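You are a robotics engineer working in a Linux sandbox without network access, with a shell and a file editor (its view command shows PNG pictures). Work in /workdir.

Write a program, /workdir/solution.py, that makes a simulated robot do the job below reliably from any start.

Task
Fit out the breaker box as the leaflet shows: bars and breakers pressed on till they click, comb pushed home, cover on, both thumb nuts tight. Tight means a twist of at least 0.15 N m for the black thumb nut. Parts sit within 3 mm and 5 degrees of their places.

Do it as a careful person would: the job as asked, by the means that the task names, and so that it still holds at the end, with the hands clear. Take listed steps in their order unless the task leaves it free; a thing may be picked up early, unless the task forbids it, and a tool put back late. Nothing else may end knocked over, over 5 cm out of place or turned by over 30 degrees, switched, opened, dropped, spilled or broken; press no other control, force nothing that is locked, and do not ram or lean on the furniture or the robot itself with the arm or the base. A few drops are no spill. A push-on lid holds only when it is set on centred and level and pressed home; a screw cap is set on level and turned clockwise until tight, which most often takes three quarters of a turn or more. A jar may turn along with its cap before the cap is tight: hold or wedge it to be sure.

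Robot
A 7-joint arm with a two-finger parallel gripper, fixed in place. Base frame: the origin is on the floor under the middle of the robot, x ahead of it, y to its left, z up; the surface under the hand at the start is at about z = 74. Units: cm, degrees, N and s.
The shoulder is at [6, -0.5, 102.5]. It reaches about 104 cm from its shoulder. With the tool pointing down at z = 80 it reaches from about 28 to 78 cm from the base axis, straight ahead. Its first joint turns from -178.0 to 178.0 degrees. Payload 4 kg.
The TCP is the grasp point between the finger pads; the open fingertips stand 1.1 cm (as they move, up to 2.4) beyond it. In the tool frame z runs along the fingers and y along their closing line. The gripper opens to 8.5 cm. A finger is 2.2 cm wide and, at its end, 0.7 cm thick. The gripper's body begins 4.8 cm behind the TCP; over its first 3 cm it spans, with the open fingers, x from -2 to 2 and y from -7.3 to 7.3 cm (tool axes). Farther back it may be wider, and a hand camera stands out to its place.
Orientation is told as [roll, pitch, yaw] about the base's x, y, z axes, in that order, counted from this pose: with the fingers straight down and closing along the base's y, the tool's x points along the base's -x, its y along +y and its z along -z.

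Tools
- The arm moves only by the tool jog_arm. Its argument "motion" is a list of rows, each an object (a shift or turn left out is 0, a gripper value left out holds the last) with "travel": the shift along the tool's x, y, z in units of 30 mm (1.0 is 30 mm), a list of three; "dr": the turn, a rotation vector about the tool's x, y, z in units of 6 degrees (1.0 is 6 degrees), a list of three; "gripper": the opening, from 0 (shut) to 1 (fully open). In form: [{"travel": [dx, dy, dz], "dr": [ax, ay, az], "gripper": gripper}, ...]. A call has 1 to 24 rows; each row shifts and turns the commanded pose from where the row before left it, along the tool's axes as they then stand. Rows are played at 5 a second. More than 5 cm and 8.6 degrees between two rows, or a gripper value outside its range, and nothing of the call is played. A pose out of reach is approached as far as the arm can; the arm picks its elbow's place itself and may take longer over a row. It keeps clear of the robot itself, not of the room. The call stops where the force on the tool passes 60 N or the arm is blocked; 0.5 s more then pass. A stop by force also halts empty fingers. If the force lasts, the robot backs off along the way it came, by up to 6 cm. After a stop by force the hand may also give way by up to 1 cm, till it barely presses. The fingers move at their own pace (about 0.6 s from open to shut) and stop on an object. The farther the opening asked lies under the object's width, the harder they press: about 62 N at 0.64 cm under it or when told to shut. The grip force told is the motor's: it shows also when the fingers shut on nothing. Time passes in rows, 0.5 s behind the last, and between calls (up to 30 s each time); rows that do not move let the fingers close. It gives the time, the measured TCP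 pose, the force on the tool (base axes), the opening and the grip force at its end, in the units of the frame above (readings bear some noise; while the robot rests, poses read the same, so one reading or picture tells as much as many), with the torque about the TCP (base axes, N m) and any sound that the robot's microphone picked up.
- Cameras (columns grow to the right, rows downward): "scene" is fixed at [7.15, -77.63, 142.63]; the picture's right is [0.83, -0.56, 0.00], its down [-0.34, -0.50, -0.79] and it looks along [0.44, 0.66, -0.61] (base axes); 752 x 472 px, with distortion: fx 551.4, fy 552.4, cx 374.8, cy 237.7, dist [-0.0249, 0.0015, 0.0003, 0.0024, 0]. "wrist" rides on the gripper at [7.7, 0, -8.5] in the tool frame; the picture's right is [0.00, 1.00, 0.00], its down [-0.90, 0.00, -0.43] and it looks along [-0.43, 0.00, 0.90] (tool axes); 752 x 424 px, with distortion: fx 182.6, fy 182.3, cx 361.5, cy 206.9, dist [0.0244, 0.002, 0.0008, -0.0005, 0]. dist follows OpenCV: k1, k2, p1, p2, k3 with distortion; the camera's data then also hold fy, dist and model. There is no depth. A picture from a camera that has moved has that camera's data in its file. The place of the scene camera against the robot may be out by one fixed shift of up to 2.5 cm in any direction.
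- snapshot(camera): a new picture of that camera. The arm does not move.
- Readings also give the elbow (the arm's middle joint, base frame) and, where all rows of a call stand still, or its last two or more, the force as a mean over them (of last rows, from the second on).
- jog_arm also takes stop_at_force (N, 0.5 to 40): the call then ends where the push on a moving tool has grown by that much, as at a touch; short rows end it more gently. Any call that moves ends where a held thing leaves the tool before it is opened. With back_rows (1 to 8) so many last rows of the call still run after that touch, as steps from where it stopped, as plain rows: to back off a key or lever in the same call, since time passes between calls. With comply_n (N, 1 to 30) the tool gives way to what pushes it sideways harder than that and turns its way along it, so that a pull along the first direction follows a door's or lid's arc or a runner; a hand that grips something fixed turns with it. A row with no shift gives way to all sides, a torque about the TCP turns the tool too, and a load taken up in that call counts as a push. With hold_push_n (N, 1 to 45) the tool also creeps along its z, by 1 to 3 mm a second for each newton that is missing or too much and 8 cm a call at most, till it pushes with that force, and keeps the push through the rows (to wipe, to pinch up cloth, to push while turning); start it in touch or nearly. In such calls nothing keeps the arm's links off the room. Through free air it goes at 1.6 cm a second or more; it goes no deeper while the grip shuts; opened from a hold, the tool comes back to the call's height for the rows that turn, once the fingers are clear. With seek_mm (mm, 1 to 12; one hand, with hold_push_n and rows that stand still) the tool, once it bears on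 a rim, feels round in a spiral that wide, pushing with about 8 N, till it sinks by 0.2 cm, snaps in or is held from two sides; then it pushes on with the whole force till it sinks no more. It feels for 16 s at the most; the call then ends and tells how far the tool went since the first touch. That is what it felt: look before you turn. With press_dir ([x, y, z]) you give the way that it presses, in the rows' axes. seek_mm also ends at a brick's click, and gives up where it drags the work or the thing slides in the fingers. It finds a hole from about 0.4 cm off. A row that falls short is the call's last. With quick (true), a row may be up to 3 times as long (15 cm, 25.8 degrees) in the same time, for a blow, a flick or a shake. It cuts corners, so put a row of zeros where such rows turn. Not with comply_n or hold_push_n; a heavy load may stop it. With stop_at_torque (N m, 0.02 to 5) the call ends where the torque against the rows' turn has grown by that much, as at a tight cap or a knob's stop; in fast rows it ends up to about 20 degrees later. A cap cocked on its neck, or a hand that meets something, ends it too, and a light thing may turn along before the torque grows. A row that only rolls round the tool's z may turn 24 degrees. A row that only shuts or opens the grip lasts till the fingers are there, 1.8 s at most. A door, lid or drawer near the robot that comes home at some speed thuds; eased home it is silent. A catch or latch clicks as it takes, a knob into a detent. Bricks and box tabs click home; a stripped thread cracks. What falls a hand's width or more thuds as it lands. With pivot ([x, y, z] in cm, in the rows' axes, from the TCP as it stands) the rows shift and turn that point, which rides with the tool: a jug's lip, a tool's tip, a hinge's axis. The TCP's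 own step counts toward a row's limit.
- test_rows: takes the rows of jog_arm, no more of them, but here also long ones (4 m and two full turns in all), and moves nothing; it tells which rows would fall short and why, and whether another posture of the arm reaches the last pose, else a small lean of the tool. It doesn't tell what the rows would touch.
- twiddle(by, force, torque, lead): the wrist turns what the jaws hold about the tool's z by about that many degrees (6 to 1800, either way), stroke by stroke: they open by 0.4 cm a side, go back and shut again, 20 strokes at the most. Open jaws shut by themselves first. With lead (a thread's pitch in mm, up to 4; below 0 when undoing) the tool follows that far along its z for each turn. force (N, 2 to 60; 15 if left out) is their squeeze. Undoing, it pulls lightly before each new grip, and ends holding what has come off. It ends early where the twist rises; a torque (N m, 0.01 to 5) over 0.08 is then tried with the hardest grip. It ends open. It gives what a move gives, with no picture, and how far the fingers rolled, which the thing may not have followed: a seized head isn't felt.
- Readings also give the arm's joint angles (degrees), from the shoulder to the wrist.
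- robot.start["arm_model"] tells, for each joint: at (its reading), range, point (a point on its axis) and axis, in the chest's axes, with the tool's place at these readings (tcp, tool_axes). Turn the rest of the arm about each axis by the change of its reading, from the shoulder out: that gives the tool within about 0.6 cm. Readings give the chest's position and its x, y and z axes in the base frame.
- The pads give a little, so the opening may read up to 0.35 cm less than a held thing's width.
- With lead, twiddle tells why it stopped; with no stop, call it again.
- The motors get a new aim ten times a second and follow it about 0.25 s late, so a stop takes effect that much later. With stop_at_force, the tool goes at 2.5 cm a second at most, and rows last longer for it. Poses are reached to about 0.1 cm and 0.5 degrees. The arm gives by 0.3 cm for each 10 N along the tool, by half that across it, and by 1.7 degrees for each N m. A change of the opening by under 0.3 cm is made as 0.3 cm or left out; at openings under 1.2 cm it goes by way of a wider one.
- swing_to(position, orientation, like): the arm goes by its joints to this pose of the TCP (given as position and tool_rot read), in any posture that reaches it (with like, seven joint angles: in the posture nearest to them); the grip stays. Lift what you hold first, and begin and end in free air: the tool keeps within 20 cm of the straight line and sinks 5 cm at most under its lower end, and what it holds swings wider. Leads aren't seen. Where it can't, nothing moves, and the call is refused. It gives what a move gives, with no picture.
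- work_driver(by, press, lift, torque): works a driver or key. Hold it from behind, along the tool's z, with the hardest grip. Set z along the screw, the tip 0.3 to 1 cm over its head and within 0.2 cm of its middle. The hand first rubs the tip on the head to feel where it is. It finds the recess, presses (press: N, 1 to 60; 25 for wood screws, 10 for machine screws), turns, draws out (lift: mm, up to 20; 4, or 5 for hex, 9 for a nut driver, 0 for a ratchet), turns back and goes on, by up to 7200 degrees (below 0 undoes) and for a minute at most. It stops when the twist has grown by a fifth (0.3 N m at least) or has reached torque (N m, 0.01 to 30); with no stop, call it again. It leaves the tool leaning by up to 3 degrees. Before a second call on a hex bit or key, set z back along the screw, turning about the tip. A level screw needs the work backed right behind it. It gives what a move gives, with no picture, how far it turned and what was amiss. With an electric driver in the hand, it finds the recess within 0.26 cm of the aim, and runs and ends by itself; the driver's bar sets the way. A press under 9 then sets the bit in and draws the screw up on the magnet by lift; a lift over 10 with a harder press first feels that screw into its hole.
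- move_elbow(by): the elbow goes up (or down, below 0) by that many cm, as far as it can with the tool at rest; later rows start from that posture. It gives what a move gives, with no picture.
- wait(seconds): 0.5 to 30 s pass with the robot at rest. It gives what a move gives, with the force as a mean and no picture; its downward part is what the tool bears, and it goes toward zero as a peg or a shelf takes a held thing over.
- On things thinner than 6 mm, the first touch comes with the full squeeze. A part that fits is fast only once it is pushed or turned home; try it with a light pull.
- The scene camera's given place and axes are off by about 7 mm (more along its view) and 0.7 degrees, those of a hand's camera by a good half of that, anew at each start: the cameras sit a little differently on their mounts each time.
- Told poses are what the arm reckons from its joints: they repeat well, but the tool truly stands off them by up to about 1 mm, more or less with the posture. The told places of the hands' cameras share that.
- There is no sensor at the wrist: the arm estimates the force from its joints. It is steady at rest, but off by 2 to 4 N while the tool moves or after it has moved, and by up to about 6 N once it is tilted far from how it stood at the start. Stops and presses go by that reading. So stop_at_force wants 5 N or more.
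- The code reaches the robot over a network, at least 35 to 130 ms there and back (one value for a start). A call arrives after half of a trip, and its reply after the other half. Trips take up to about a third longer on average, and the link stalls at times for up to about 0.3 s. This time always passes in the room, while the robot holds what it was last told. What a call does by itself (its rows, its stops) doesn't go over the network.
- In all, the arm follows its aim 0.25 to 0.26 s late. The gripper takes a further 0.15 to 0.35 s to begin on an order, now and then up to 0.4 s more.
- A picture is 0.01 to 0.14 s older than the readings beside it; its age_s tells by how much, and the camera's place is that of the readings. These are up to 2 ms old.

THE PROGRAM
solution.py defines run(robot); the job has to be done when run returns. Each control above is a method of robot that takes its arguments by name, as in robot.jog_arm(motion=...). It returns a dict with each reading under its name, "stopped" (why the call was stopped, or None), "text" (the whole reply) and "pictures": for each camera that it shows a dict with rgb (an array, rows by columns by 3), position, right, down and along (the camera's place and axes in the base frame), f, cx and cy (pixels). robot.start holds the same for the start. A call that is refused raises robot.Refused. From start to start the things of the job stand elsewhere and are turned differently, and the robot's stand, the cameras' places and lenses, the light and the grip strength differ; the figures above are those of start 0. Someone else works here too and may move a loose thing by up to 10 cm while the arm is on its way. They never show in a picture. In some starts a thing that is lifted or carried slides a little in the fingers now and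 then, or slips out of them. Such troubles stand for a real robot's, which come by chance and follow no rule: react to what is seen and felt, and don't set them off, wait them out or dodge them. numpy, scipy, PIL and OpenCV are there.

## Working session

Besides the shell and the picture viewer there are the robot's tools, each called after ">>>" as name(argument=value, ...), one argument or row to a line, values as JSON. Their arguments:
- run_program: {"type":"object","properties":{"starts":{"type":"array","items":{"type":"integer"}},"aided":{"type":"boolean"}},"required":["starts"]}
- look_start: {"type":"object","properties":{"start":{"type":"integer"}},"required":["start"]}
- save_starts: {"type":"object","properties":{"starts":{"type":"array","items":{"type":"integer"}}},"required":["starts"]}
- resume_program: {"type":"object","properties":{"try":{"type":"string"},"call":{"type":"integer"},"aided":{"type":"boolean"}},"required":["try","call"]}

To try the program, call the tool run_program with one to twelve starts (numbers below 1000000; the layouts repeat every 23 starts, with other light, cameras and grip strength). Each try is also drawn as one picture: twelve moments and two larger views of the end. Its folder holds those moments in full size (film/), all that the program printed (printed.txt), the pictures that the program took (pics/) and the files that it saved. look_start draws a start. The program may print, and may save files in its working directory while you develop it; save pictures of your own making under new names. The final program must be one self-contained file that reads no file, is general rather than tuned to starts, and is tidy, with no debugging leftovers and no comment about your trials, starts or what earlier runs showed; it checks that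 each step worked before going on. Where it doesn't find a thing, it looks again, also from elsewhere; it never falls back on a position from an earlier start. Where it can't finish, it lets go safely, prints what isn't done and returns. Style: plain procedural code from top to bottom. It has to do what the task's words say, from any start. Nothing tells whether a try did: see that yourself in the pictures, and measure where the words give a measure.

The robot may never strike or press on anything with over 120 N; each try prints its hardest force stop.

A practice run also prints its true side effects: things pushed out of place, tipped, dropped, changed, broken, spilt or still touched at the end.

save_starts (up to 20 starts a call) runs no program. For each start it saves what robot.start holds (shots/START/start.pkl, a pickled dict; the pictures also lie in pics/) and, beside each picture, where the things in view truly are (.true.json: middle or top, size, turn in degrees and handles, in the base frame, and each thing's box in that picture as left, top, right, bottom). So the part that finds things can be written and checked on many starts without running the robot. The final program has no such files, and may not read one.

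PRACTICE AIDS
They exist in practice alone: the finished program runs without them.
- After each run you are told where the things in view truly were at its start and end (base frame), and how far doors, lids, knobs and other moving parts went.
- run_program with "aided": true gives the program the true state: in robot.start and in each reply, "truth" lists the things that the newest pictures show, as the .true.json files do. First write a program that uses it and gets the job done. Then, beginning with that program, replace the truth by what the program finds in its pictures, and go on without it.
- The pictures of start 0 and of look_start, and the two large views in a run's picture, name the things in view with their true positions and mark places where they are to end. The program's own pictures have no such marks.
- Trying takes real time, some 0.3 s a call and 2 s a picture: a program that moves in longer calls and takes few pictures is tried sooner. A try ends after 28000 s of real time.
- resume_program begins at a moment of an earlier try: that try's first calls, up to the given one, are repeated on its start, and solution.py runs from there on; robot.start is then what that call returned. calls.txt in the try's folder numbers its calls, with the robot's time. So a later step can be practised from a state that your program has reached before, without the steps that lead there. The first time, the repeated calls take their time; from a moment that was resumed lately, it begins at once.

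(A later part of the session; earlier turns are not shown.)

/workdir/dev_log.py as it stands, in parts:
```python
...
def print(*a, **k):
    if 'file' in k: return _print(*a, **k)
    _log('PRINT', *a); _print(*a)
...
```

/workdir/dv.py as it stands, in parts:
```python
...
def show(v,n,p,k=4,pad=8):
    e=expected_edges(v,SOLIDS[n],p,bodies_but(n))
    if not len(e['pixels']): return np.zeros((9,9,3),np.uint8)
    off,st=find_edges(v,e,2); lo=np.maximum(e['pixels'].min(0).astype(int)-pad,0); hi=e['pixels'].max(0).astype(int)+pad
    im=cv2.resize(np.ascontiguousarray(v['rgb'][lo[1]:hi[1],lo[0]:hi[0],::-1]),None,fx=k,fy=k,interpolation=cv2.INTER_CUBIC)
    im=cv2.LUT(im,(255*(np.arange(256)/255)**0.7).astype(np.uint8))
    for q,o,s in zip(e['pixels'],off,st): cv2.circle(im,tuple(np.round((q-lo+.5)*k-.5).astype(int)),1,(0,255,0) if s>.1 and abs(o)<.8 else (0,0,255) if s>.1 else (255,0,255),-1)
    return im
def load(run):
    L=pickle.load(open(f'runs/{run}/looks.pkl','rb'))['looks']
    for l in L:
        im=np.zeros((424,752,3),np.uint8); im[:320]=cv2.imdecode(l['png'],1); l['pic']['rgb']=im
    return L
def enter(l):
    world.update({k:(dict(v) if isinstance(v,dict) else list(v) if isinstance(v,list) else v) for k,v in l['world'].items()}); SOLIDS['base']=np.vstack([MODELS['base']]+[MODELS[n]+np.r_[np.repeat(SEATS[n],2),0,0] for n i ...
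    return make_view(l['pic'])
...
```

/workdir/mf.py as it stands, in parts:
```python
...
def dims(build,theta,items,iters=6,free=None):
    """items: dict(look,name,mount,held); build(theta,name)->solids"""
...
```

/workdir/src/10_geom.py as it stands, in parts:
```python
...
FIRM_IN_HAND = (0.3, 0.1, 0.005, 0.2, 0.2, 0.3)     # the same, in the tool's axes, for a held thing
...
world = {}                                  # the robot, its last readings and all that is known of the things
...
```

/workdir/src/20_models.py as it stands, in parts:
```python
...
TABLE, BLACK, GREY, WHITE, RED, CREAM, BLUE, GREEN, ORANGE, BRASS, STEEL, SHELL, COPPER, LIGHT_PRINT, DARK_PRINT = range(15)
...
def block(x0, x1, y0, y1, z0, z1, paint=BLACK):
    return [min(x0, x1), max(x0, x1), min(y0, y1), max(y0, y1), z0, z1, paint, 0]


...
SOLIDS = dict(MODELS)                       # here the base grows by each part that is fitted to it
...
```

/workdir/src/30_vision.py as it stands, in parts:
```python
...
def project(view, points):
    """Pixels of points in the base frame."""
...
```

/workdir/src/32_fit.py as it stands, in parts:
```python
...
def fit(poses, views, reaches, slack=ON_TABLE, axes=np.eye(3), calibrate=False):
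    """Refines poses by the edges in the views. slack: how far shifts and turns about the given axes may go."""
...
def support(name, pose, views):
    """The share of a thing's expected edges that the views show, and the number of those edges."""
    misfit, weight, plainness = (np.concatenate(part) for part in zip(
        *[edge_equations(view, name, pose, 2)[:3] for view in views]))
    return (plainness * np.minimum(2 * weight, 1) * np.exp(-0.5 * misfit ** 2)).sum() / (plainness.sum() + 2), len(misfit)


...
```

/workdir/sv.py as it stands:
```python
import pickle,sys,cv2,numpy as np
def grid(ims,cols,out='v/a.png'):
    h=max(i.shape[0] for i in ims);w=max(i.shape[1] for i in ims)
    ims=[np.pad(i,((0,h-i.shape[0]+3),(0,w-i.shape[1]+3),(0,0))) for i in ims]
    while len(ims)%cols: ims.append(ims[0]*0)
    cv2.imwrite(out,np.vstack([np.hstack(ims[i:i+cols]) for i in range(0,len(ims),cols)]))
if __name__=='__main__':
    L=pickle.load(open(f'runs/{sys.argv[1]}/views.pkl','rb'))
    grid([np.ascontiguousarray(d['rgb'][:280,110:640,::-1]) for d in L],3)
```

View /workdir/v/a.png

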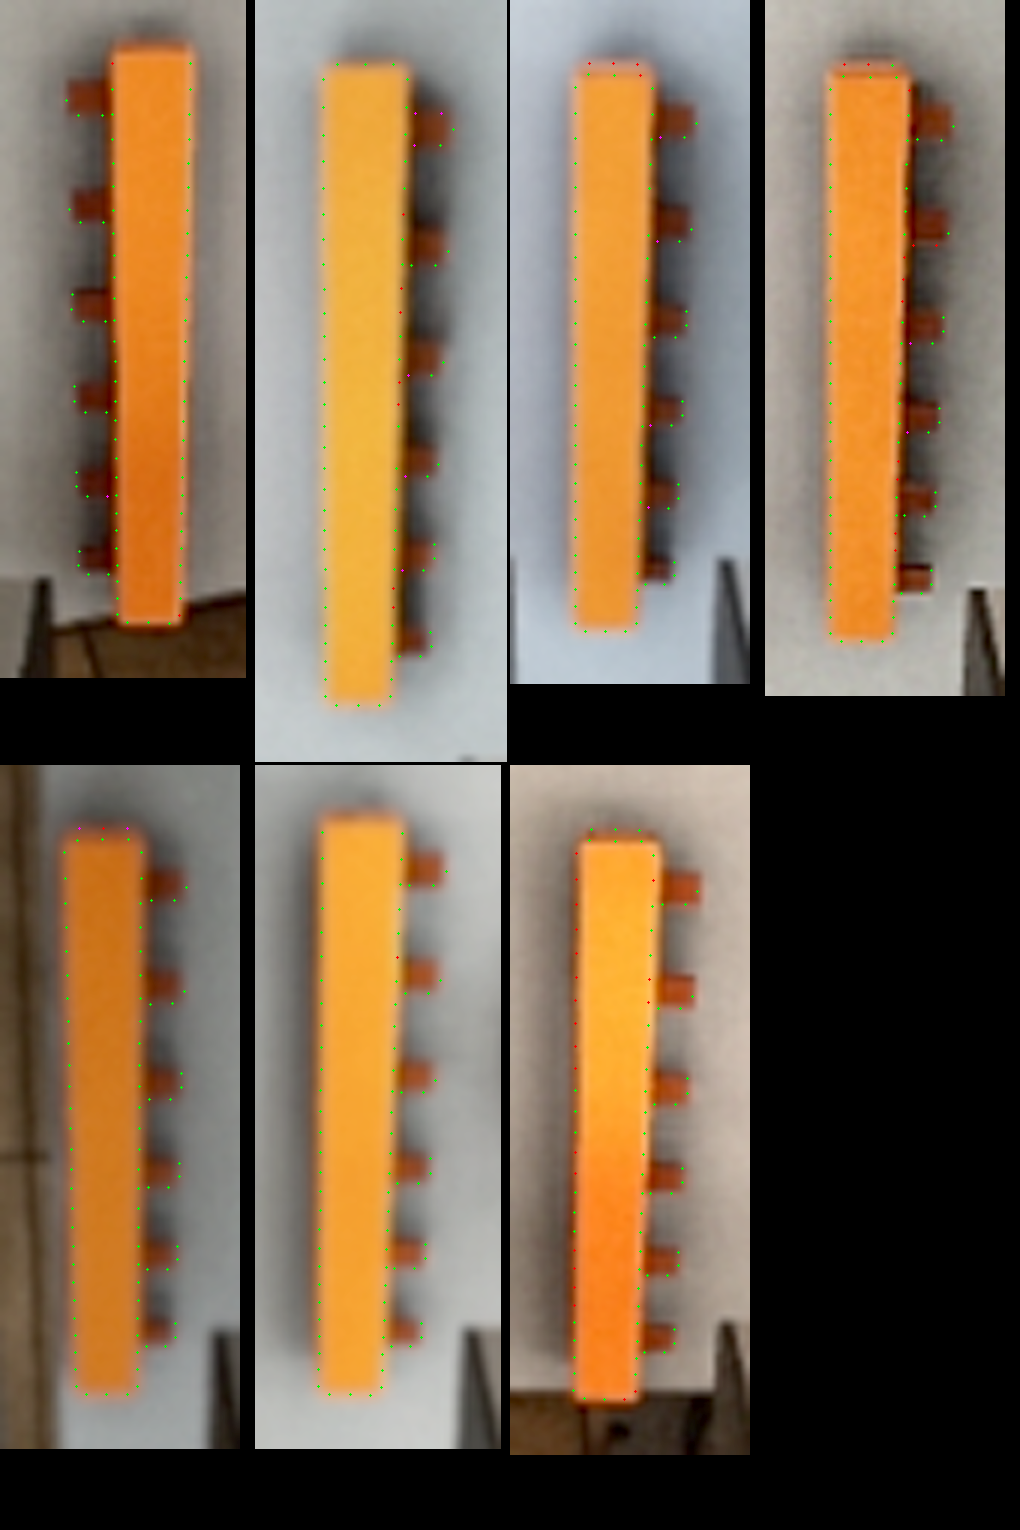

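```bash
cd /workdir; export OMP_NUM_THREADS=1 OPENBLAS_NUM_THREADS=1; cat > m7.py <<'E'
from mf import *
items=[]
for s in (0,3,6,7,14,19,20):
    run=f'024_start{s}'; L=load(run); m=L[-1]['world']['mount']
    k=0
    for i,l in enumerate(L):
        if l['asked']==('comb',) and not l['world']['held'] and i+2<len(L) and L[i+1]['world']['held']=='comb':
            items.append(dict(look=l,name='comb',mount=m)); k+=1
            ih=L[i+1]['world']['in hand']
            for j in (1,2):
                if L[i+j]['world']['held']=='comb': items.append(dict(look=L[i+j],name='comb',mount=m,pose=L[i+j]['world']['tcp']@ih))
            if k>1: break
print(len(items))
def build(t,n):
    return [block(-t['L'],t['L'],-t['w'],t['w'],0,t['h'],ORANGE)]+[block(x-t['tw'],x+t['tw'],t['w'],t['ty'],t['z1']-.01,t['z1'],COPPER) for x in np.arange(-2.5,3)*t['p']]
th=dict(L=5.5,w=.64,h=1.6,tw=.3,ty=1.45,z1=.9,p=1.8)
dims(build,th,items,5,['L','w','h','tw','ty','z1','p'])
ims=[]
for it in items[1::6]:
    world.update(it['world']); ims.append(show(it['view'],'comb',it['pose'],5,10))
grid(ims,7)
E
python m7.py
```

```text
36
q 0.811 L=5.518 w=0.639 h=1.629 tw=0.303 ty=1.431 z1=0.890 p=1.806
q 0.818 L=5.528 w=0.638 h=1.638 tw=0.305 ty=1.424 z1=0.885 p=1.807
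q 0.824 L=5.538 w=0.638 h=1.637 tw=0.305 ty=1.423 z1=0.877 p=1.808
q 0.827 L=5.547 w=0.638 h=1.631 tw=0.303 ty=1.422 z1=0.874 p=1.809
q 0.826 L=5.555 w=0.637 h=1.628 tw=0.301 ty=1.422 z1=0.877 p=1.809
sd 0.019 0.003 0.032 0.009 0.010 0.048 0.006
```

View /workdir/v/a.png

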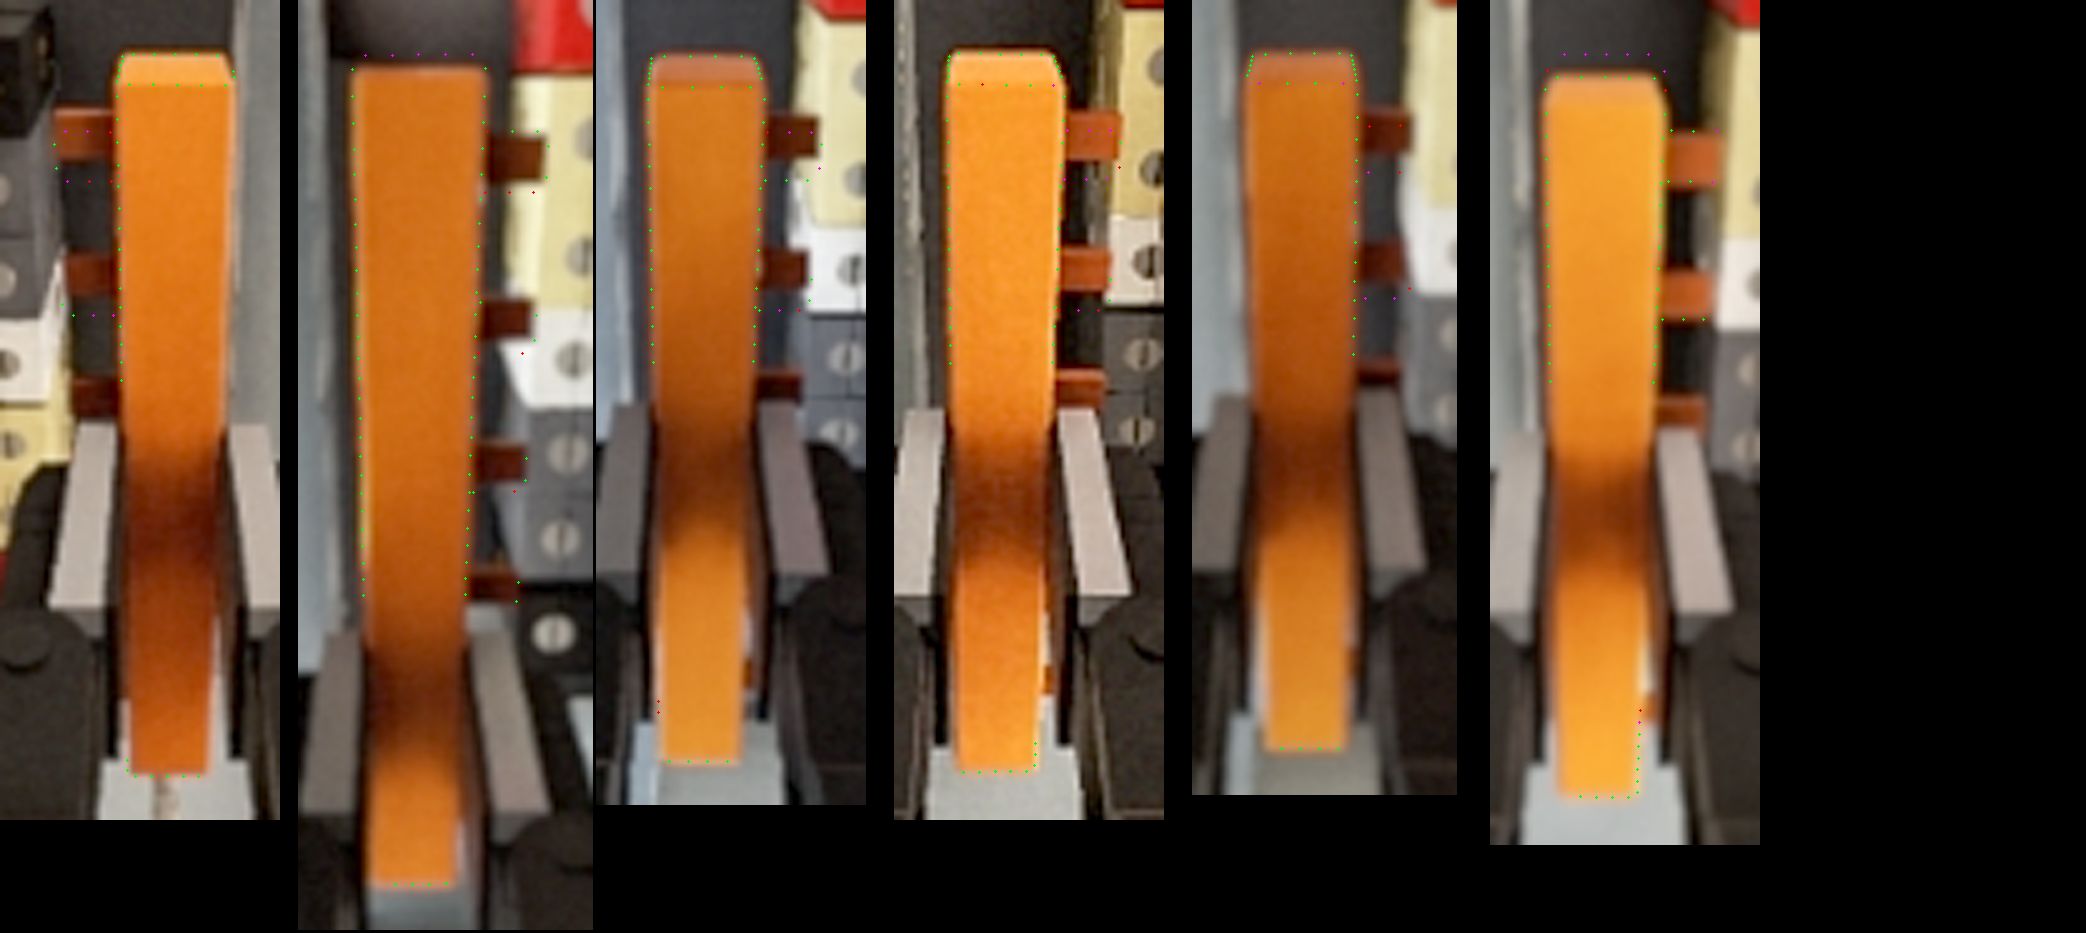

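```bash
cd /workdir; export OMP_NUM_THREADS=1 OPENBLAS_NUM_THREADS=1; cat >> m7.py <<'E'
held=[it for it in items if it['world']['held']]
for z in np.arange(.1,1.3,.1):
  out=[]
  for p in (1.8,1.85):
    SOLIDS['comb']=np.array(build(dict(th,z1=z,p=p,L=5.5,h=1.6,ty=1.45),0),float); q=[]
    for it in held:
        world.update(it['world']); pose=fit({'comb':it['pose']},[it['view']],(2,),FIRM_IN_HAND,world['tcp'][:3,:3])['comb']; q.append(support('comb',pose,[it['view']])[0])
    out.append(np.median(q))
  print(round(z,1),r_(out,3))
E
python m7.py | tail -12
```

```text
0.1 0.855 0.832
0.2 0.869 0.853
0.3 0.875 0.872
0.4 0.863 0.879
0.5 0.854 0.880
0.6 0.848 0.883
0.7 0.846 0.865
0.8 0.840 0.857
0.9 0.837 0.838
1.0 0.833 0.819
1.1 0.818 0.804
1.2 0.811 0.798
```

```bash
cd /workdir; grep -n -A40 "===== comb" runs/024_start5/log.txt | cut -c1-200; echo; grep -n -A30 "===== comb" runs/024_start21/log.txt | cut -c1-200; tail -22 runs/024_start21/log.txt | cut -c1-200
```

```text
161: 402   709 ===== comb
162- 404   709 GRIP comb w1.2 at 66 50 78 t20 r48 > seat t15 r86
163- 410   723 look#54 True comb q0.59/98 d[-0.06 -0.06 0.00 /0.0 -0.0 0.5] err[0.01 0.01 -0.00 -0]
164- 412   729 lower 0.65 F -4 -2 6 xy -0.01 0.11
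165- 413   730 PRINT Trying again: the fingers missed the comb
166- 414   731 SEARCH ['comb']
167- 423   740 find comb q0.67 65.6 44.4 74.8 up 0 -0 1 yaw -93
168- 425   740 GRIP comb w1.2 at 65 44 77 t13 r52 > seat t0 r86
169- 429   746 look#58 True comb q0.66/93 d[-0.09 0.00 0.00 /0.0 -0.0 -0.3] err[0.06 0.11 0.00 0]
170- 431   752 lower 0.02 F -2 -2 -0 xy 0.01 0.05
171- 432   754 shut 0.0
172- 433   755 PRINT Trying again: the fingers missed the comb
173- 434   756 SEARCH ['comb']
174- 443   766 find comb q0.71 67.7 44.1 74.8 up -0 -0 1 yaw -96
175- 445   766 GRIP comb w1.2 at 67 44 77 t13 r50 > seat t0 r86
176- 449   774 look#62 True comb q0.64/92 d[-0.09 -0.01 0.00 /0.0 -0.0 -0.1] err[0.03 0.04 0.00 -0]
177- 451   779 lower 0.01 F -2 -2 -0 xy 0.07 0.04
178- 452   780 shut 0.0
179- 453   782 PRINT Trying again: the fingers missed the comb
180- 454   783 SEARCH ['comb']
181- 463   792 find comb q0.84 67.1 44.3 75.1 up 0 1 0 yaw -95
182- 463   792 PRINT Stopped: no way to take the comb
183- 463   792 PRINT Not done: comb, cover, first nut, second nut
184- 464   808 END real 2220 cpu 160

139: 331   537 ===== comb
140- 333   537 GRIP comb w1.2 at 73 43 78 t20 r59 > seat t15 r87
141- 338   544 look#46 True comb q0.48/101 d[0.00 -0.22 0.00 /0.0 -0.0 0.4] err[-0.22 0.13 0.00 1]
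142- 340   550 lower 0.00 F -1 -1 2 xy -0.12 0.04
143- 341   551 shut 1.34
144- 345   557 look#47 True comb* q0.66/35 d[0.08 -0.03 0.07 /0.1 -0.0 1.1] err[0.14 0.02 0.47 -2] | base q0.79/598 d[-0.04 0.01 0.00 /0.0 -0.0 -0.0] err[0.04 0.15 0.01 -0]
145- 347   567 lower -0.10 F -0 -2 2 xy -0.09 0.01
146- 349   568 look#48 True comb* q0.82/45 d[-0.25 -0.02 1.21 /0.2 6.8 0.9] err[0.12 0.24 1.65 -0] | base q0.68/663 d[0.01 0.00 0.00 /0.0 -0.0 0.0] err[0.04 0.14 0.01 -0]
147- 351   600 lower 1.64 F -0 -1 2 xy 0.05 0.08
148- 351   600 PRINT Trying again: the comb did not reach its shelf
149- 356   606 look#49 True comb* q0.70/45 d[-0.05 0.01 -0.51 /0.0 1.8 -0.9] err[0.26 -0.08 1.02 0]
150- 357   611 lower 1.12 F -0 -1 2 xy 0.03 -0.08
151- 361   614 GRIP comb w1.2 at 60 22 77 t0 r-20 > seat t0 r86
152- 365   617 look#50 True comb q0.74/80 d[0.23 -0.02 0.00 /0.0 -0.0 -0.6] err[0.02 0.12 0.00 0]
153- 367   622 lower 0.01 F 2 0 2 xy -0.04 -0.01
154- 368   624 shut 1.28
155- 372   630 look#51 True comb* q0.82/63 d[-0.16 0.05 0.22 /0.0 3.1 0.0] err[0.13 0.11 0.21 -0] | base q0.73/674 d[0.01 -0.00 0.00 /-0.0 -0.0 -0.0] err[0.04 0.13 0.01 -0]
156- 374   638 lower -0.05 F -0 -1 2 xy -0.01 0.00
157- 376   639 look#52 True comb* q0.85/69 d[0.03 0.01 0.00 /0.0 -0.0 -0.2] err[0.04 0.10 0.19 -0] | base q0.68/546 d[-0.08 0.05 0.00 /-0.0 0.0 0.2] err[0.08 0.21 0.01 0]
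158- 378   671 lower 0.58 F -0 -0 2 xy 0.03 0.04
159- 378   671 PRINT Trying again: the comb did not reach its shelf
160- 383   677 look#53 True comb* q0.70/67 d[-0.07 -0.12 -0.00 /0.0 0.0 0.0] err[0.11 0.10 0.22 -1]
161- 384   684 lower 0.56 F -0 -2 2 xy 0.10 -0.04
162- 388   687 GRIP comb w1.2 at 69 -11 77 t0 r9 > seat t0 r86
163- 392   690 look#54 True comb q0.78/83 d[0.04 0.02 -0.00 /-0.0 -0.0 -0.1] err[0.01 0.08 -0.00 -0]
164- 394   697 lower 0.00 F -1 -1 2 xy -0.03 0.02
165- 395   698 shut 1.28
166- 399   704 look#55 True comb* q0.81/69 d[-0.12 0.06 0.43 /-0.3 2.9 0.1] err[0.05 0.17 0.39 0] | base q0.73/679 d[0.03 0.02 -0.00 /-0.0 -0.0 -0.1] err[0.03 0.12 0.01 -0]
167- 401   711 lower -0.07 F -1 -1 1 xy -0.00 0.00
168- 403   712 look#56 True comb* q0.84/67 d[-0.00 -0.03 -0.00 /0.0 0.0 -0.2] err[0.04 0.15 0.43 0] | base q0.65/555 d[-0.10 0.03 0.00 /-0.0 0.0 0.2] err[0.06 0.22 0.01 0]
169- 405   744 lower 0.76 F -1 -1 1 xy 0.01 -0.01
 484   938 lower -0.02 F -1 0 2 xy 0.00 -0.00
 486   938 look#68 True comb* q0.84/63 d[0.03 -0.02 0.00 /0.0 -0.0 -0.2] err[0.01 0.11 0.22 -0] | base q0.68/547 d[-0.07 0.02 0.00 /-0.0 0.0 0.2] err[0.05 0.22 0.02 0]
 488   971 lower 0.58 F -1 0 1 xy 0.02 -0.01
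 488   971 PRINT Trying again: the comb did not reach its shelf
 494   980 look#69 True comb* q0.72/65 d[0.12 -0.09 0.01 /0.0 -0.0 0.3] err[-0.04 0.14 0.20 0]
 495   987 lower 0.56 F -1 0 1 xy -0.02 0.01
 499   990 GRIP comb w1.2 at 56 -1 77 t0 r-89 > seat t0 r86
 503   993 look#70 True comb q0.81/77 d[0.09 -0.01 -0.00 /-0.0 -0.0 -0.1] err[-0.04 0.19 -0.00 -0]
 505   999 lower -0.07 F -1 -0 3 xy 0.00 0.04
 506  1000 shut 1.31
 511  1010 look#71 True comb* q0.73/51 d[-0.23 0.06 0.00 /-0.0 0.0 0.0] err[0.05 0.06 0.05 0] | base q0.73/688 d[-0.00 -0.01 -0.00 /-0.0 -0.0 -0.1] err[0.04 0.14 0.02 -0]
 513  1018 lower -0.03 F -0 -0 1 xy -0.05 -0.04
 515  1020 look#72 True comb* q0.83/63 d[-0.02 -0.03 0.12 /0.0 2.0 -0.2] err[0.10 0.07 0.17 -0] | base q0.69/528 d[-0.07 0.02 0.00 /-0.0 0.0 0.2] err[0.06 0.21 0.02 0]
 517  1052 lower 0.36 F -0 -0 2 xy 0.08 0.02
 522  1063 lower -0.02 F -1 -0 0 xy -0.06 -0.00
 527  1070 SEARCH ['comb']
 536  1107 find comb q0.43 53.1 0.2 75.0 up 0 1 -0 yaw 89
 536  1107 look#73 False 
 536  1107 PRINT Trying again: the comb did not go home
 536  1107 PRINT Stopped: no way to take the comb
 536  1107 PRINT Not done: comb, cover, first nut, second nut
 537  1120 END real 3735 cpu 581
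```

```bash
cd /workdir; grep -h -A3 "GRIP.* t1[0-9] r.*>\|GRIP.* t2[0-4] r.*>" runs/02[234]_start*/log.txt | grep -v "look#\|lower\|^--" | grep -A1 "t13 r.*>\|t20 r.*>" | cut -c1-100 | head -40; cat tp.py both.sh; grep -h "PRINT\|STOP\|short" runs/024_start*/log.txt | grep -v comb | cut -c1-200
```

```text
  47    64 GRIP blue bar w2.2 at 45 25 77 t20 r62 > 51 52 77 t15 r89
  54    88 PRINT Trying again: the fingers missed the blue bar
  66    99 GRIP blue bar w2.2 at 45 25 77 t20 r62 > 47 50 77 t15 r59
  73   114 shut 2.36
--
 380   675 GRIP comb w1.2 at 72 30 77 t13 r61 > seat t0 r-85
 388   688 shut 1.36
  57   108 GRIP blue bar w2.2 at 67 42 77 t20 r-18 > 62 45 77 t15 r-36
  64   124 shut 2.32
 344   653 GRIP comb w1.2 at 72 29 77 t13 r-98 > seat t0 r100
 353   670 shut 1.41
--
 333   537 GRIP comb w1.2 at 73 43 78 t20 r59 > seat t15 r87
 341   551 shut 1.34
 404   709 GRIP comb w1.2 at 66 50 78 t20 r48 > seat t15 r86
 413   730 PRINT Trying again: the fingers missed the comb
 425   740 GRIP comb w1.2 at 65 44 77 t13 r52 > seat t0 r86
 432   754 shut 0.0
 445   766 GRIP comb w1.2 at 67 44 77 t13 r50 > seat t0 r86
 452   780 shut 0.0
  47    63 GRIP blue bar w2.2 at 45 25 77 t20 r62 > 49 51 77 t15 r74
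  54    93 shut 2.3
exec(open('dv.py').read())
def within_reach(*p): return True
def brief(n): return ''.join(w[:3] for w in n.split()[:2])
for r in sorted(glob.glob('runs/021*/found.pkl'))[int(sys.argv[1])::2]:
    w=pickle.load(open(r,'rb')); world.update(poses=w['poses'],front=w['xe'],foot=w['xf']); P=world['poses']; world['middle stand']=P['base'][1,3]; SOLIDS.update(MODELS)
    if P['base'][0,3]>72: P['base'][0,3]-=7
    out=[]; t0=time.time()
    try:
        for n in SEATS:
            for i in range(8):
                m=plan_with_room(n); k=m['name']; a=P[k]@m['pick']; b=m['place']@m['tool']
                if m['seat'] is None or tilt_of(a)>1 or abs(roll_of(a))>120: out.append(f"{brief(k)} w{m['width']:.1f}{'k' if abs(a[2,1])>.1 else ''} t{tilt_of(a):.0f}r{roll_of(a):.0f}>"+(f"t{tilt_of(b):.0f}r{roll_of(b):.0f}@{b[0,3]:.0f},{b[1,3]:.0f}" if m['seat'] is None else 'S'))
                P[k]=m['place']
                if m['seat'] is not None: break
            else: raise Stuck('loop')
            SOLIDS['base']=np.vstack([SOLIDS['base'],MODELS[n]+np.r_[np.repeat(SEATS[n],2),0,0]]); del P[n]
    except Stuck as e: out.append('STUCK '+str(e))
    print(r[14:16],round(time.time()-t0),' | '.join(out),flush=True)
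export OMP_NUM_THREADS=1 OPENBLAS_NUM_THREADS=1; python $1 0 > o0.txt 2>&1 & python $1 1 > o1.txt 2>&1; wait; cat o0.txt o1.txt | sed 's/ 0\./ ./g; s/+0\./+./g; s/o0\./o./g; s/f0\./f./g'
  90   134 PRINT Stopped: not found: second grey breaker
  56   101 STOP stopped in row 7: the held thing left the tool; the commanded pose is now the measured one [] [53.89, 29.25, 85.55] [10.0, 51.4, -42.6, 76.2, 35.4, 65.7, 79.1] [-1.0, -0.8, 0.6]
  56   101 PRINT Trying again: it slipped out of the fingers
  57   101 STOP stopped in row 1: the held thing left the tool; the commanded pose is now the measured one [] [53.87, 29.09, 85.63] [10.0, 51.1, -42.2, 76.4, 35.0, 65.5, 77.4] [-0.8, 0.5, 0.2]
 219   371 PRINT Stopped: no way to take the earth leakage unit
  59   108 PRINT Trying again: the place for the blue bar was not free
 250   424 STOP stopped in row 5: the held thing left the tool; the commanded pose is now the measured one [] [65.84, 30.89, 89.65] [22.5, 60.6, -17.9, 36.0, 15.7, 85.0, 71.8] [1.4, -0.8, -1.2]
 250   424 PRINT Trying again: it slipped out of the fingers
```

```bash
cd /workdir; export OMP_NUM_THREADS=1 OPENBLAS_NUM_THREADS=1; python - <<'E'
from dv import *
L=load('024_start5'); print(len(L)); ims=[]
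for l in L[-3:]+[L[58],L[62]]:
    v=enter(l); c=[t for t in l['truth'] if 'comb' in t['name']]
    if not c: continue
    print(c[0]); x0,y0,x1,y1=[int(a) for a in c[0]['box']]
    ims.append(cv2.resize(np.ascontiguousarray(v['rgb'][max(0,y0-25):y1+25,max(0,x0-25):x1+25,::-1]),None,fx=5,fy=5,interpolation=cv2.INTER_CUBIC))
grid(ims,3)
E
```

```text
66
{'name': 'orange comb busbar', 'centre': [67.1, 44.3, 75.0], 'size': [11.0, 2.1, 1.6], 'yaw': -95.0, 'tilt': 90, 'foot_top_z': [74.0, 76.1]}Traceback (most recent call last):
  File "<stdin>", line 6, in <module>
KeyError: 'box'
```

View /workdir/v/a.png

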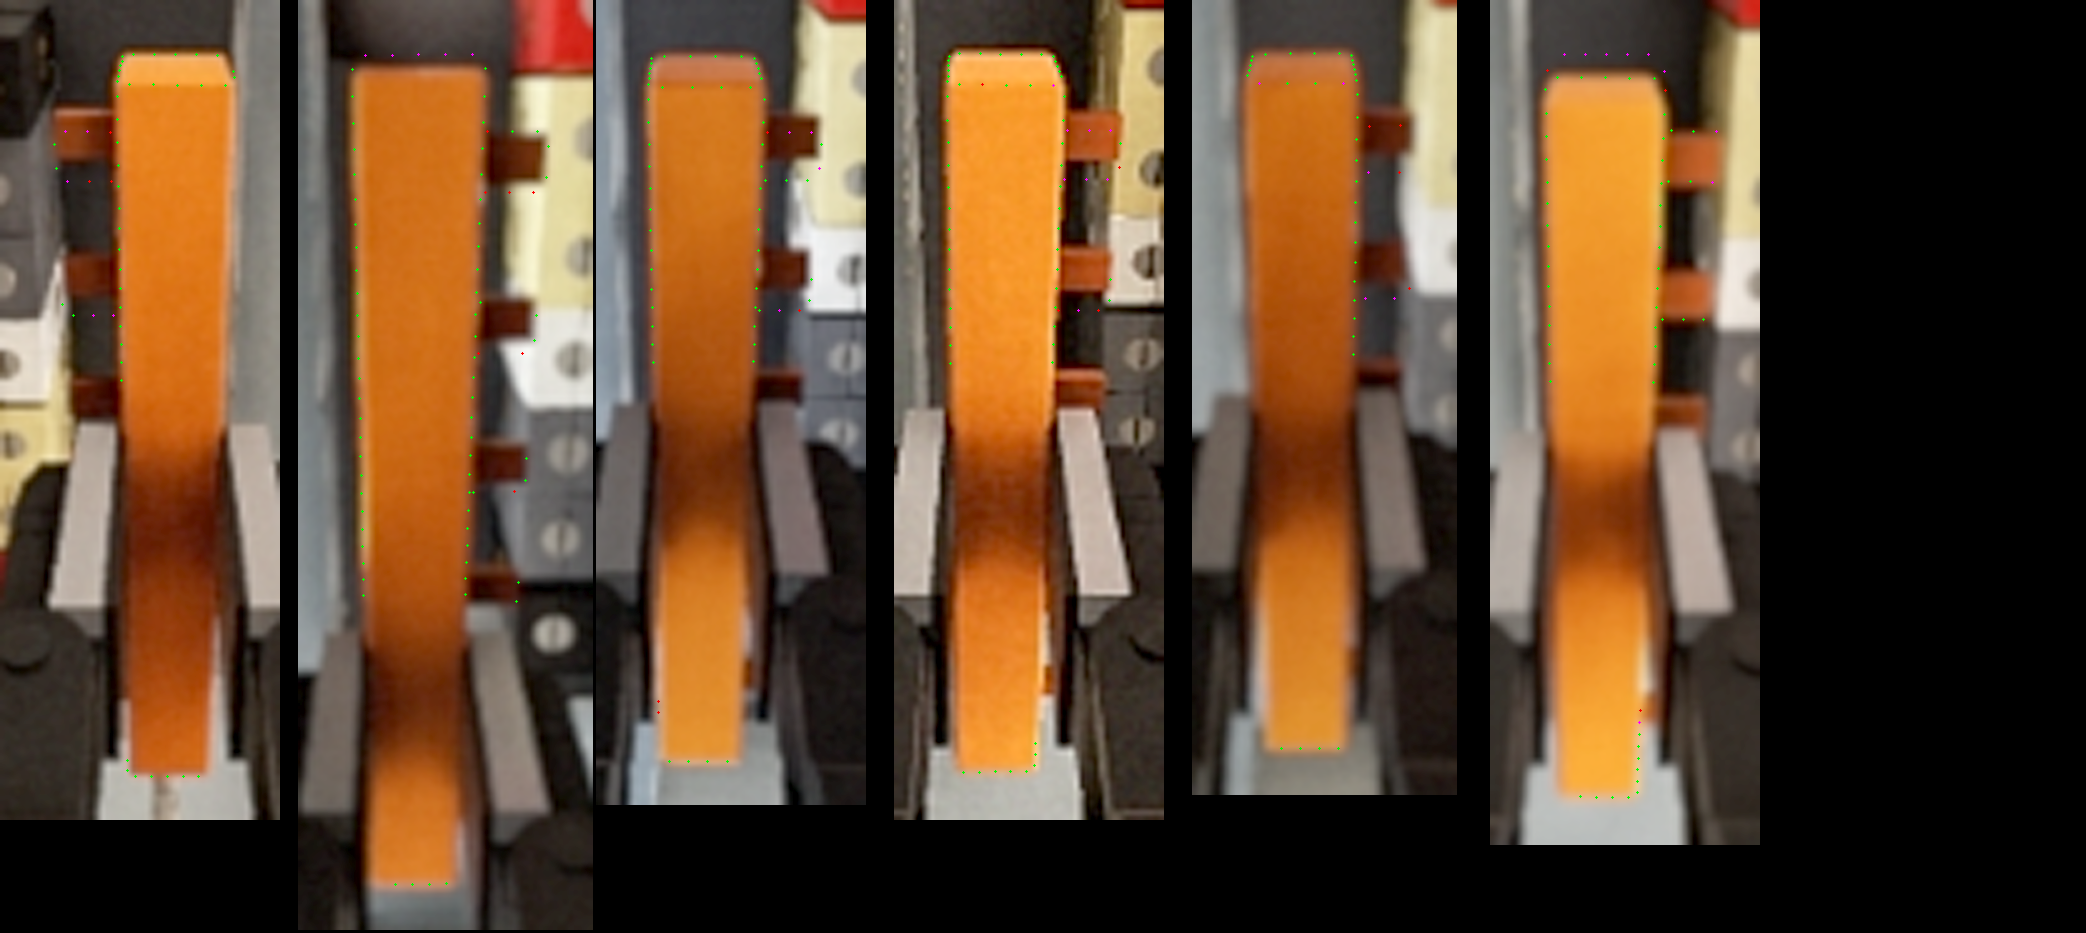

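```bash
cd /workdir; export OMP_NUM_THREADS=1 OPENBLAS_NUM_THREADS=1; python - <<'E'
from dv import *
L=load('024_start5'); ims=[]
for l in L[-3:]+[L[58],L[62]]:
    v=enter(l); c=[t for t in l['truth'] if 'comb' in t['name']]
    if not c: continue
    x,y=project(v,np.array(c[0]['centre'])).astype(int)
    ims.append(cv2.resize(np.ascontiguousarray(v['rgb'][max(0,y-55):y+55,max(0,x-60):x+60,::-1]),None,fx=5,fy=5,interpolation=cv2.INTER_CUBIC))
grid(ims,3)
E
```

```text
(no output)
```

View /workdir/v/a.png

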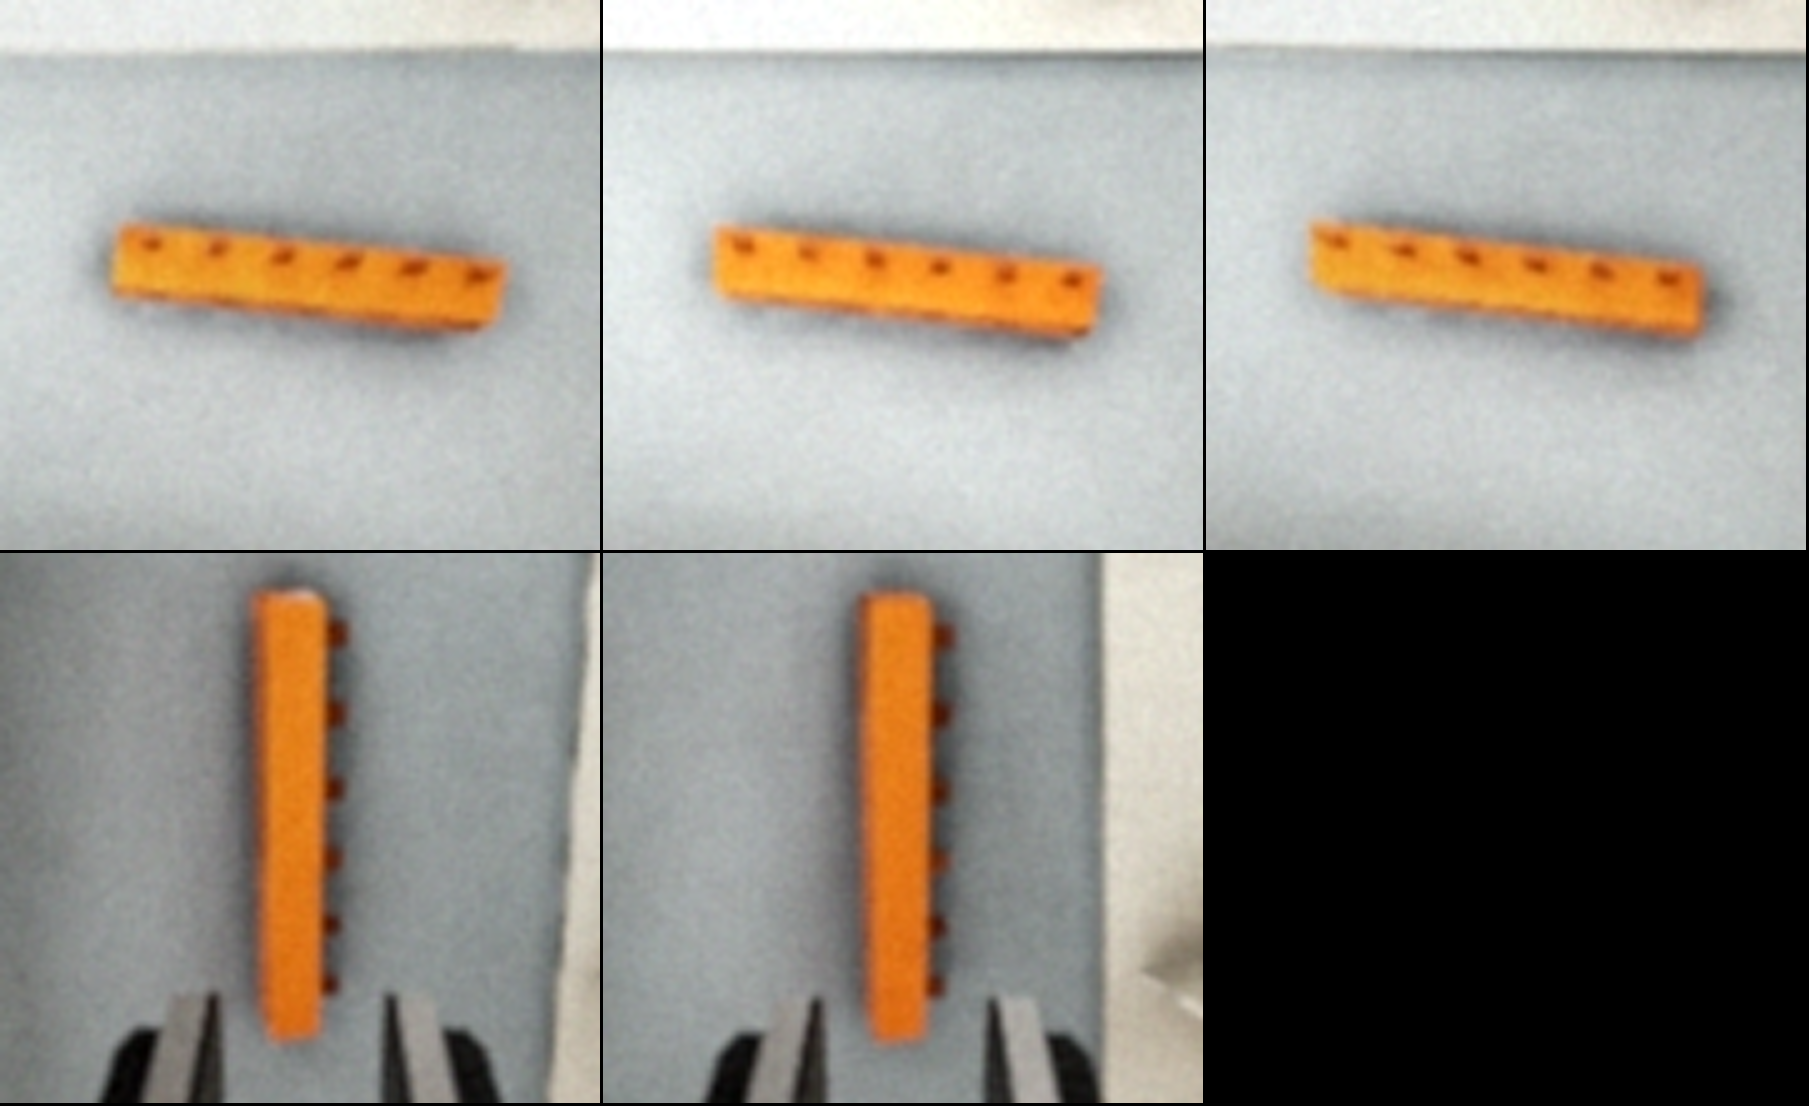

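```bash
cd /workdir; cut -c1-170 runs/024_start1/log.txt; echo; sed -n '/===== blue/,$p' runs/024_start13/log.txt | grep -v "lower\|shut\|rub\|heard" | cut -c1-170
```

```text
   2     9 unwind [-32.9  26.4   6.8  69.6  -2.8  84.2   6.2]
  11    19 find base q0.65 68.4 -9.1 77.8 up 0 -0 1 yaw -90
  24    40 SEARCH ['blue bar', 'green bar', 'main switch', 'earth leakage unit', 'white breaker', 'first grey breaker', 'second grey breaker', 'black breaker', 'comb', 'c
  45    64 find cover q0.86 65.3 -45.9 76.8 up -0 -0 1 yaw 100
  45    64 find comb q0.87 75.2 29.0 74.8 up -0 -0 1 yaw -93
  45    64 find main switch q0.82 72.1 8.5 77.6 up 0 -0 1 yaw -94
  45    64 find earth leakage unit q0.86 73.7 14.9 77.6 up -0 -0 1 yaw -90
  45    64 find blue bar q0.91 56.5 -1.5 74.7 up 0 1 0 yaw 67
  45    64 find green bar q0.92 68.7 36.5 74.7 up 0 1 0 yaw -147
  45    64 find first nut q0.69 67.7 -24.9 74.7 up 0 -0 1 yaw 0
  45    64 find second nut q0.69 56.1 -11.4 74.7 up -0 -0 1 yaw -0
  45    64 find white breaker q0.89 60.9 17.3 77.6 up 0 -0 1 yaw -93
  45    64 find black breaker q0.75 63.2 23.8 77.6 up 0 -0 1 yaw 62
  45    64 find first grey breaker q0.74 60.4 7.7 77.6 up -0 0 1 yaw -80
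  45    64 find second grey breaker q0.26 61.8 15.3 77.5 up 0 -0 1 yaw 30
  69   107 find second grey breaker q0.25 53.1 -15.5 77.6 up -0 -0 1 yaw 119
  90   134 find second grey breaker q0.29 62.5 10.1 77.6 up -0 -0 1 yaw 161
  90   134 PRINT Stopped: not found: second grey breaker
  90   134 PRINT Not done: blue bar, green bar, main switch, earth leakage unit, white breaker, first grey breaker, second grey breaker, black breaker, comb, cover, first
  91   141 END real 389 cpu 37

  45    65 ===== blue bar
  47    65 GRIP blue bar w5.6 at 54 27 76 t0 r58 > 54 29 76 t0 r107
  51    89 look#14 True blue bar q0.81/81 d[-0.00 0.00 -0.06 /-0.0 -0.4 -0.0] err[-0.03 0.15 0.00 -0]
  56   101 STOP stopped in row 7: the held thing left the tool; the commanded pose is now the measured one [] [53.89, 29.25, 85.55] [10.0, 51.4, -42.6, 76.2, 35.4, 65.7, 
  56   101 PRINT Trying again: it slipped out of the fingers
  56   101 SEARCH ['blue bar']
  57   101 STOP stopped in row 1: the held thing left the tool; the commanded pose is now the measured one [] [53.87, 29.09, 85.63] [10.0, 51.1, -42.2, 76.4, 35.0, 65.5, 
  59   108 unwind [39.2 25.6  5.7 70.8 -2.6 83.7 -1.6]
  68   116 find blue bar q0.87 57.4 25.9 74.7 up -0 1 0 yaw -95
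  70   116 GRIP blue bar w2.2 at 57 26 77 t0 r61 > 54 28 77 t0 r32
  74   126 look#18 True blue bar q0.83/59 d[0.08 0.00 0.01 /-0.0 -0.8 -0.0] err[-0.13 0.06 0.00 0]
  81   138 look#19 True blue bar* q0.83/82 d[0.05 0.00 -0.01 /-0.0 0.1 0.0] err[-0.12 0.05 0.01 0]
  86   146 GRIP blue bar w5.6 at 52 29 76 t55 r-59 > 54 32 76 t35 r89
  90   154 look#20 True blue bar q0.77/69 d[-0.10 0.00 0.05 /-0.0 0.3 -0.0] err[-0.04 0.10 0.00 0]
  97   170 look#21 True blue bar* q0.91/68 d[0.03 -0.04 0.03 /-0.0 0.0 0.0] err[0.03 0.04 0.15 0]
 102   178 GRIP blue bar w1.4 at 55 31 77 t0 r1 > seat t0 r-90
 107   184 look#22 True blue bar q0.85/105 d[0.00 0.06 0.00 /0.0 -0.0 -0.1] err[-0.08 0.15 0.06 -0]
 115   200 look#23 True blue bar* q0.83/64 d[-0.14 0.03 0.00 /-0.0 0.0 -0.0] err[0.02 0.17 0.07 -0] | base q0.83/427 d[-0.01 -0.00 0.00 /-0.0 0.0 0.1] err[0.01 0.15 0.00 
 119   206 look#24 True blue bar* q0.83/69 d[0.01 -0.02 0.00 /0.0 0.0 -0.0] err[-0.00 0.22 0.08 -0] | base q0.77/632 d[0.02 -0.01 0.00 /-0.0 0.0 0.0] err[-0.00 0.14 0.00 
 127   217 press True sank 0.09 F -5 -0 12 at -4.55 6.21 1.24 /0.1 0.2 -0.1
 129   220 ===== green bar
 131   220 GRIP green bar w5.6 at 53 44 76 t0 r-5 > 53 43 76 t0 r-84
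 136   232 look#25 True green bar q0.87/85 d[-0.01 -0.00 -0.05 /-0.0 -0.2 0.0] err[0.04 0.18 0.00 -0]
 143   245 look#26 True green bar* q0.83/135 d[0.10 -0.00 -0.08 /-0.0 0.0 0.0] err[0.02 0.16 0.02 0]
 148   253 GRIP green bar w5.6 at 54 42 76 t40 r97 > 52 46 76 t50 r94
 153   264 look#27 True green bar q0.80/69 d[0.03 0.00 0.02 /-0.0 -0.2 0.0] err[-0.02 0.11 0.00 1]
 160   278 look#28 True green bar* q0.75/79 d[0.05 -0.17 0.20 /-0.0 -0.0 -0.0] err[0.08 -0.12 0.18 -0]
 165   287 GRIP green bar w1.4 at 54 44 77 t0 r5 > seat t0 r-84
 169   293 look#29 True green bar q0.89/86 d[0.03 0.24 0.00 /0.0 0.0 0.2] err[-0.00 0.09 0.06 0]
 177   310 look#30 True green bar* q0.84/61 d[-0.22 0.02 0.00 /-0.0 0.0 -0.0] err[0.04 0.18 0.06 0] | base q0.86/328 d[0.00 0.01 0.00 /-0.0 0.0 -0.2] err[0.01 0.13 0.00 0
 181   316 look#31 True green bar* q0.80/72 d[0.01 -0.01 0.00 /-0.0 0.0 -0.1] err[0.02 0.20 0.08 -0] | base q0.79/406 d[0.02 -0.02 0.00 /-0.0 -0.0 0.1] err[-0.01 0.12 0.0
 189   326 press True sank 0.12 F -6 2 11 at 3.42 6.20 1.19 /-0.0 0.1 0.2
 191   330 ===== main switch
 193   330 GRIP main switch w4.5 at 67 11 81 t0 r78 > seat t0 r89
 197   338 look#32 True main switch q0.85/172 d[0.04 -0.01 -0.00 /-0.0 0.0 0.1] err[-0.05 0.07 0.05 -0]
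 204   347 look#33 True main switch* q0.89/125 d[-0.05 0.02 -0.00 /-0.1 0.0 0.1] err[-0.04 0.12 0.00 0] | base q0.87/183 d[-0.06 -0.02 0.00 /0.0 0.0 -0.2] err[-0.01 0.12 
 208   353 look#34 True main switch* q0.75/128 d[0.01 -0.02 -0.00 /-0.1 0.0 0.0] err[-0.03 0.05 0.00 0] | base q0.82/416 d[0.03 0.03 0.00 /-0.0 0.0 0.1] err[0.01 0.10 0.0
 217   368 press True sank 0.14 F -6 0 14 at -5.53 -0.03 0.75 /0.0 0.1 0.1
 219   371 ===== earth leakage unit
 219   371 PRINT Stopped: no way to take the earth leakage unit
 219   371 PRINT Not done: earth leakage unit, white breaker, first grey breaker, second grey breaker, black breaker, comb, cover, first nut, second nut
 220   384 END real 1093 cpu 58
```

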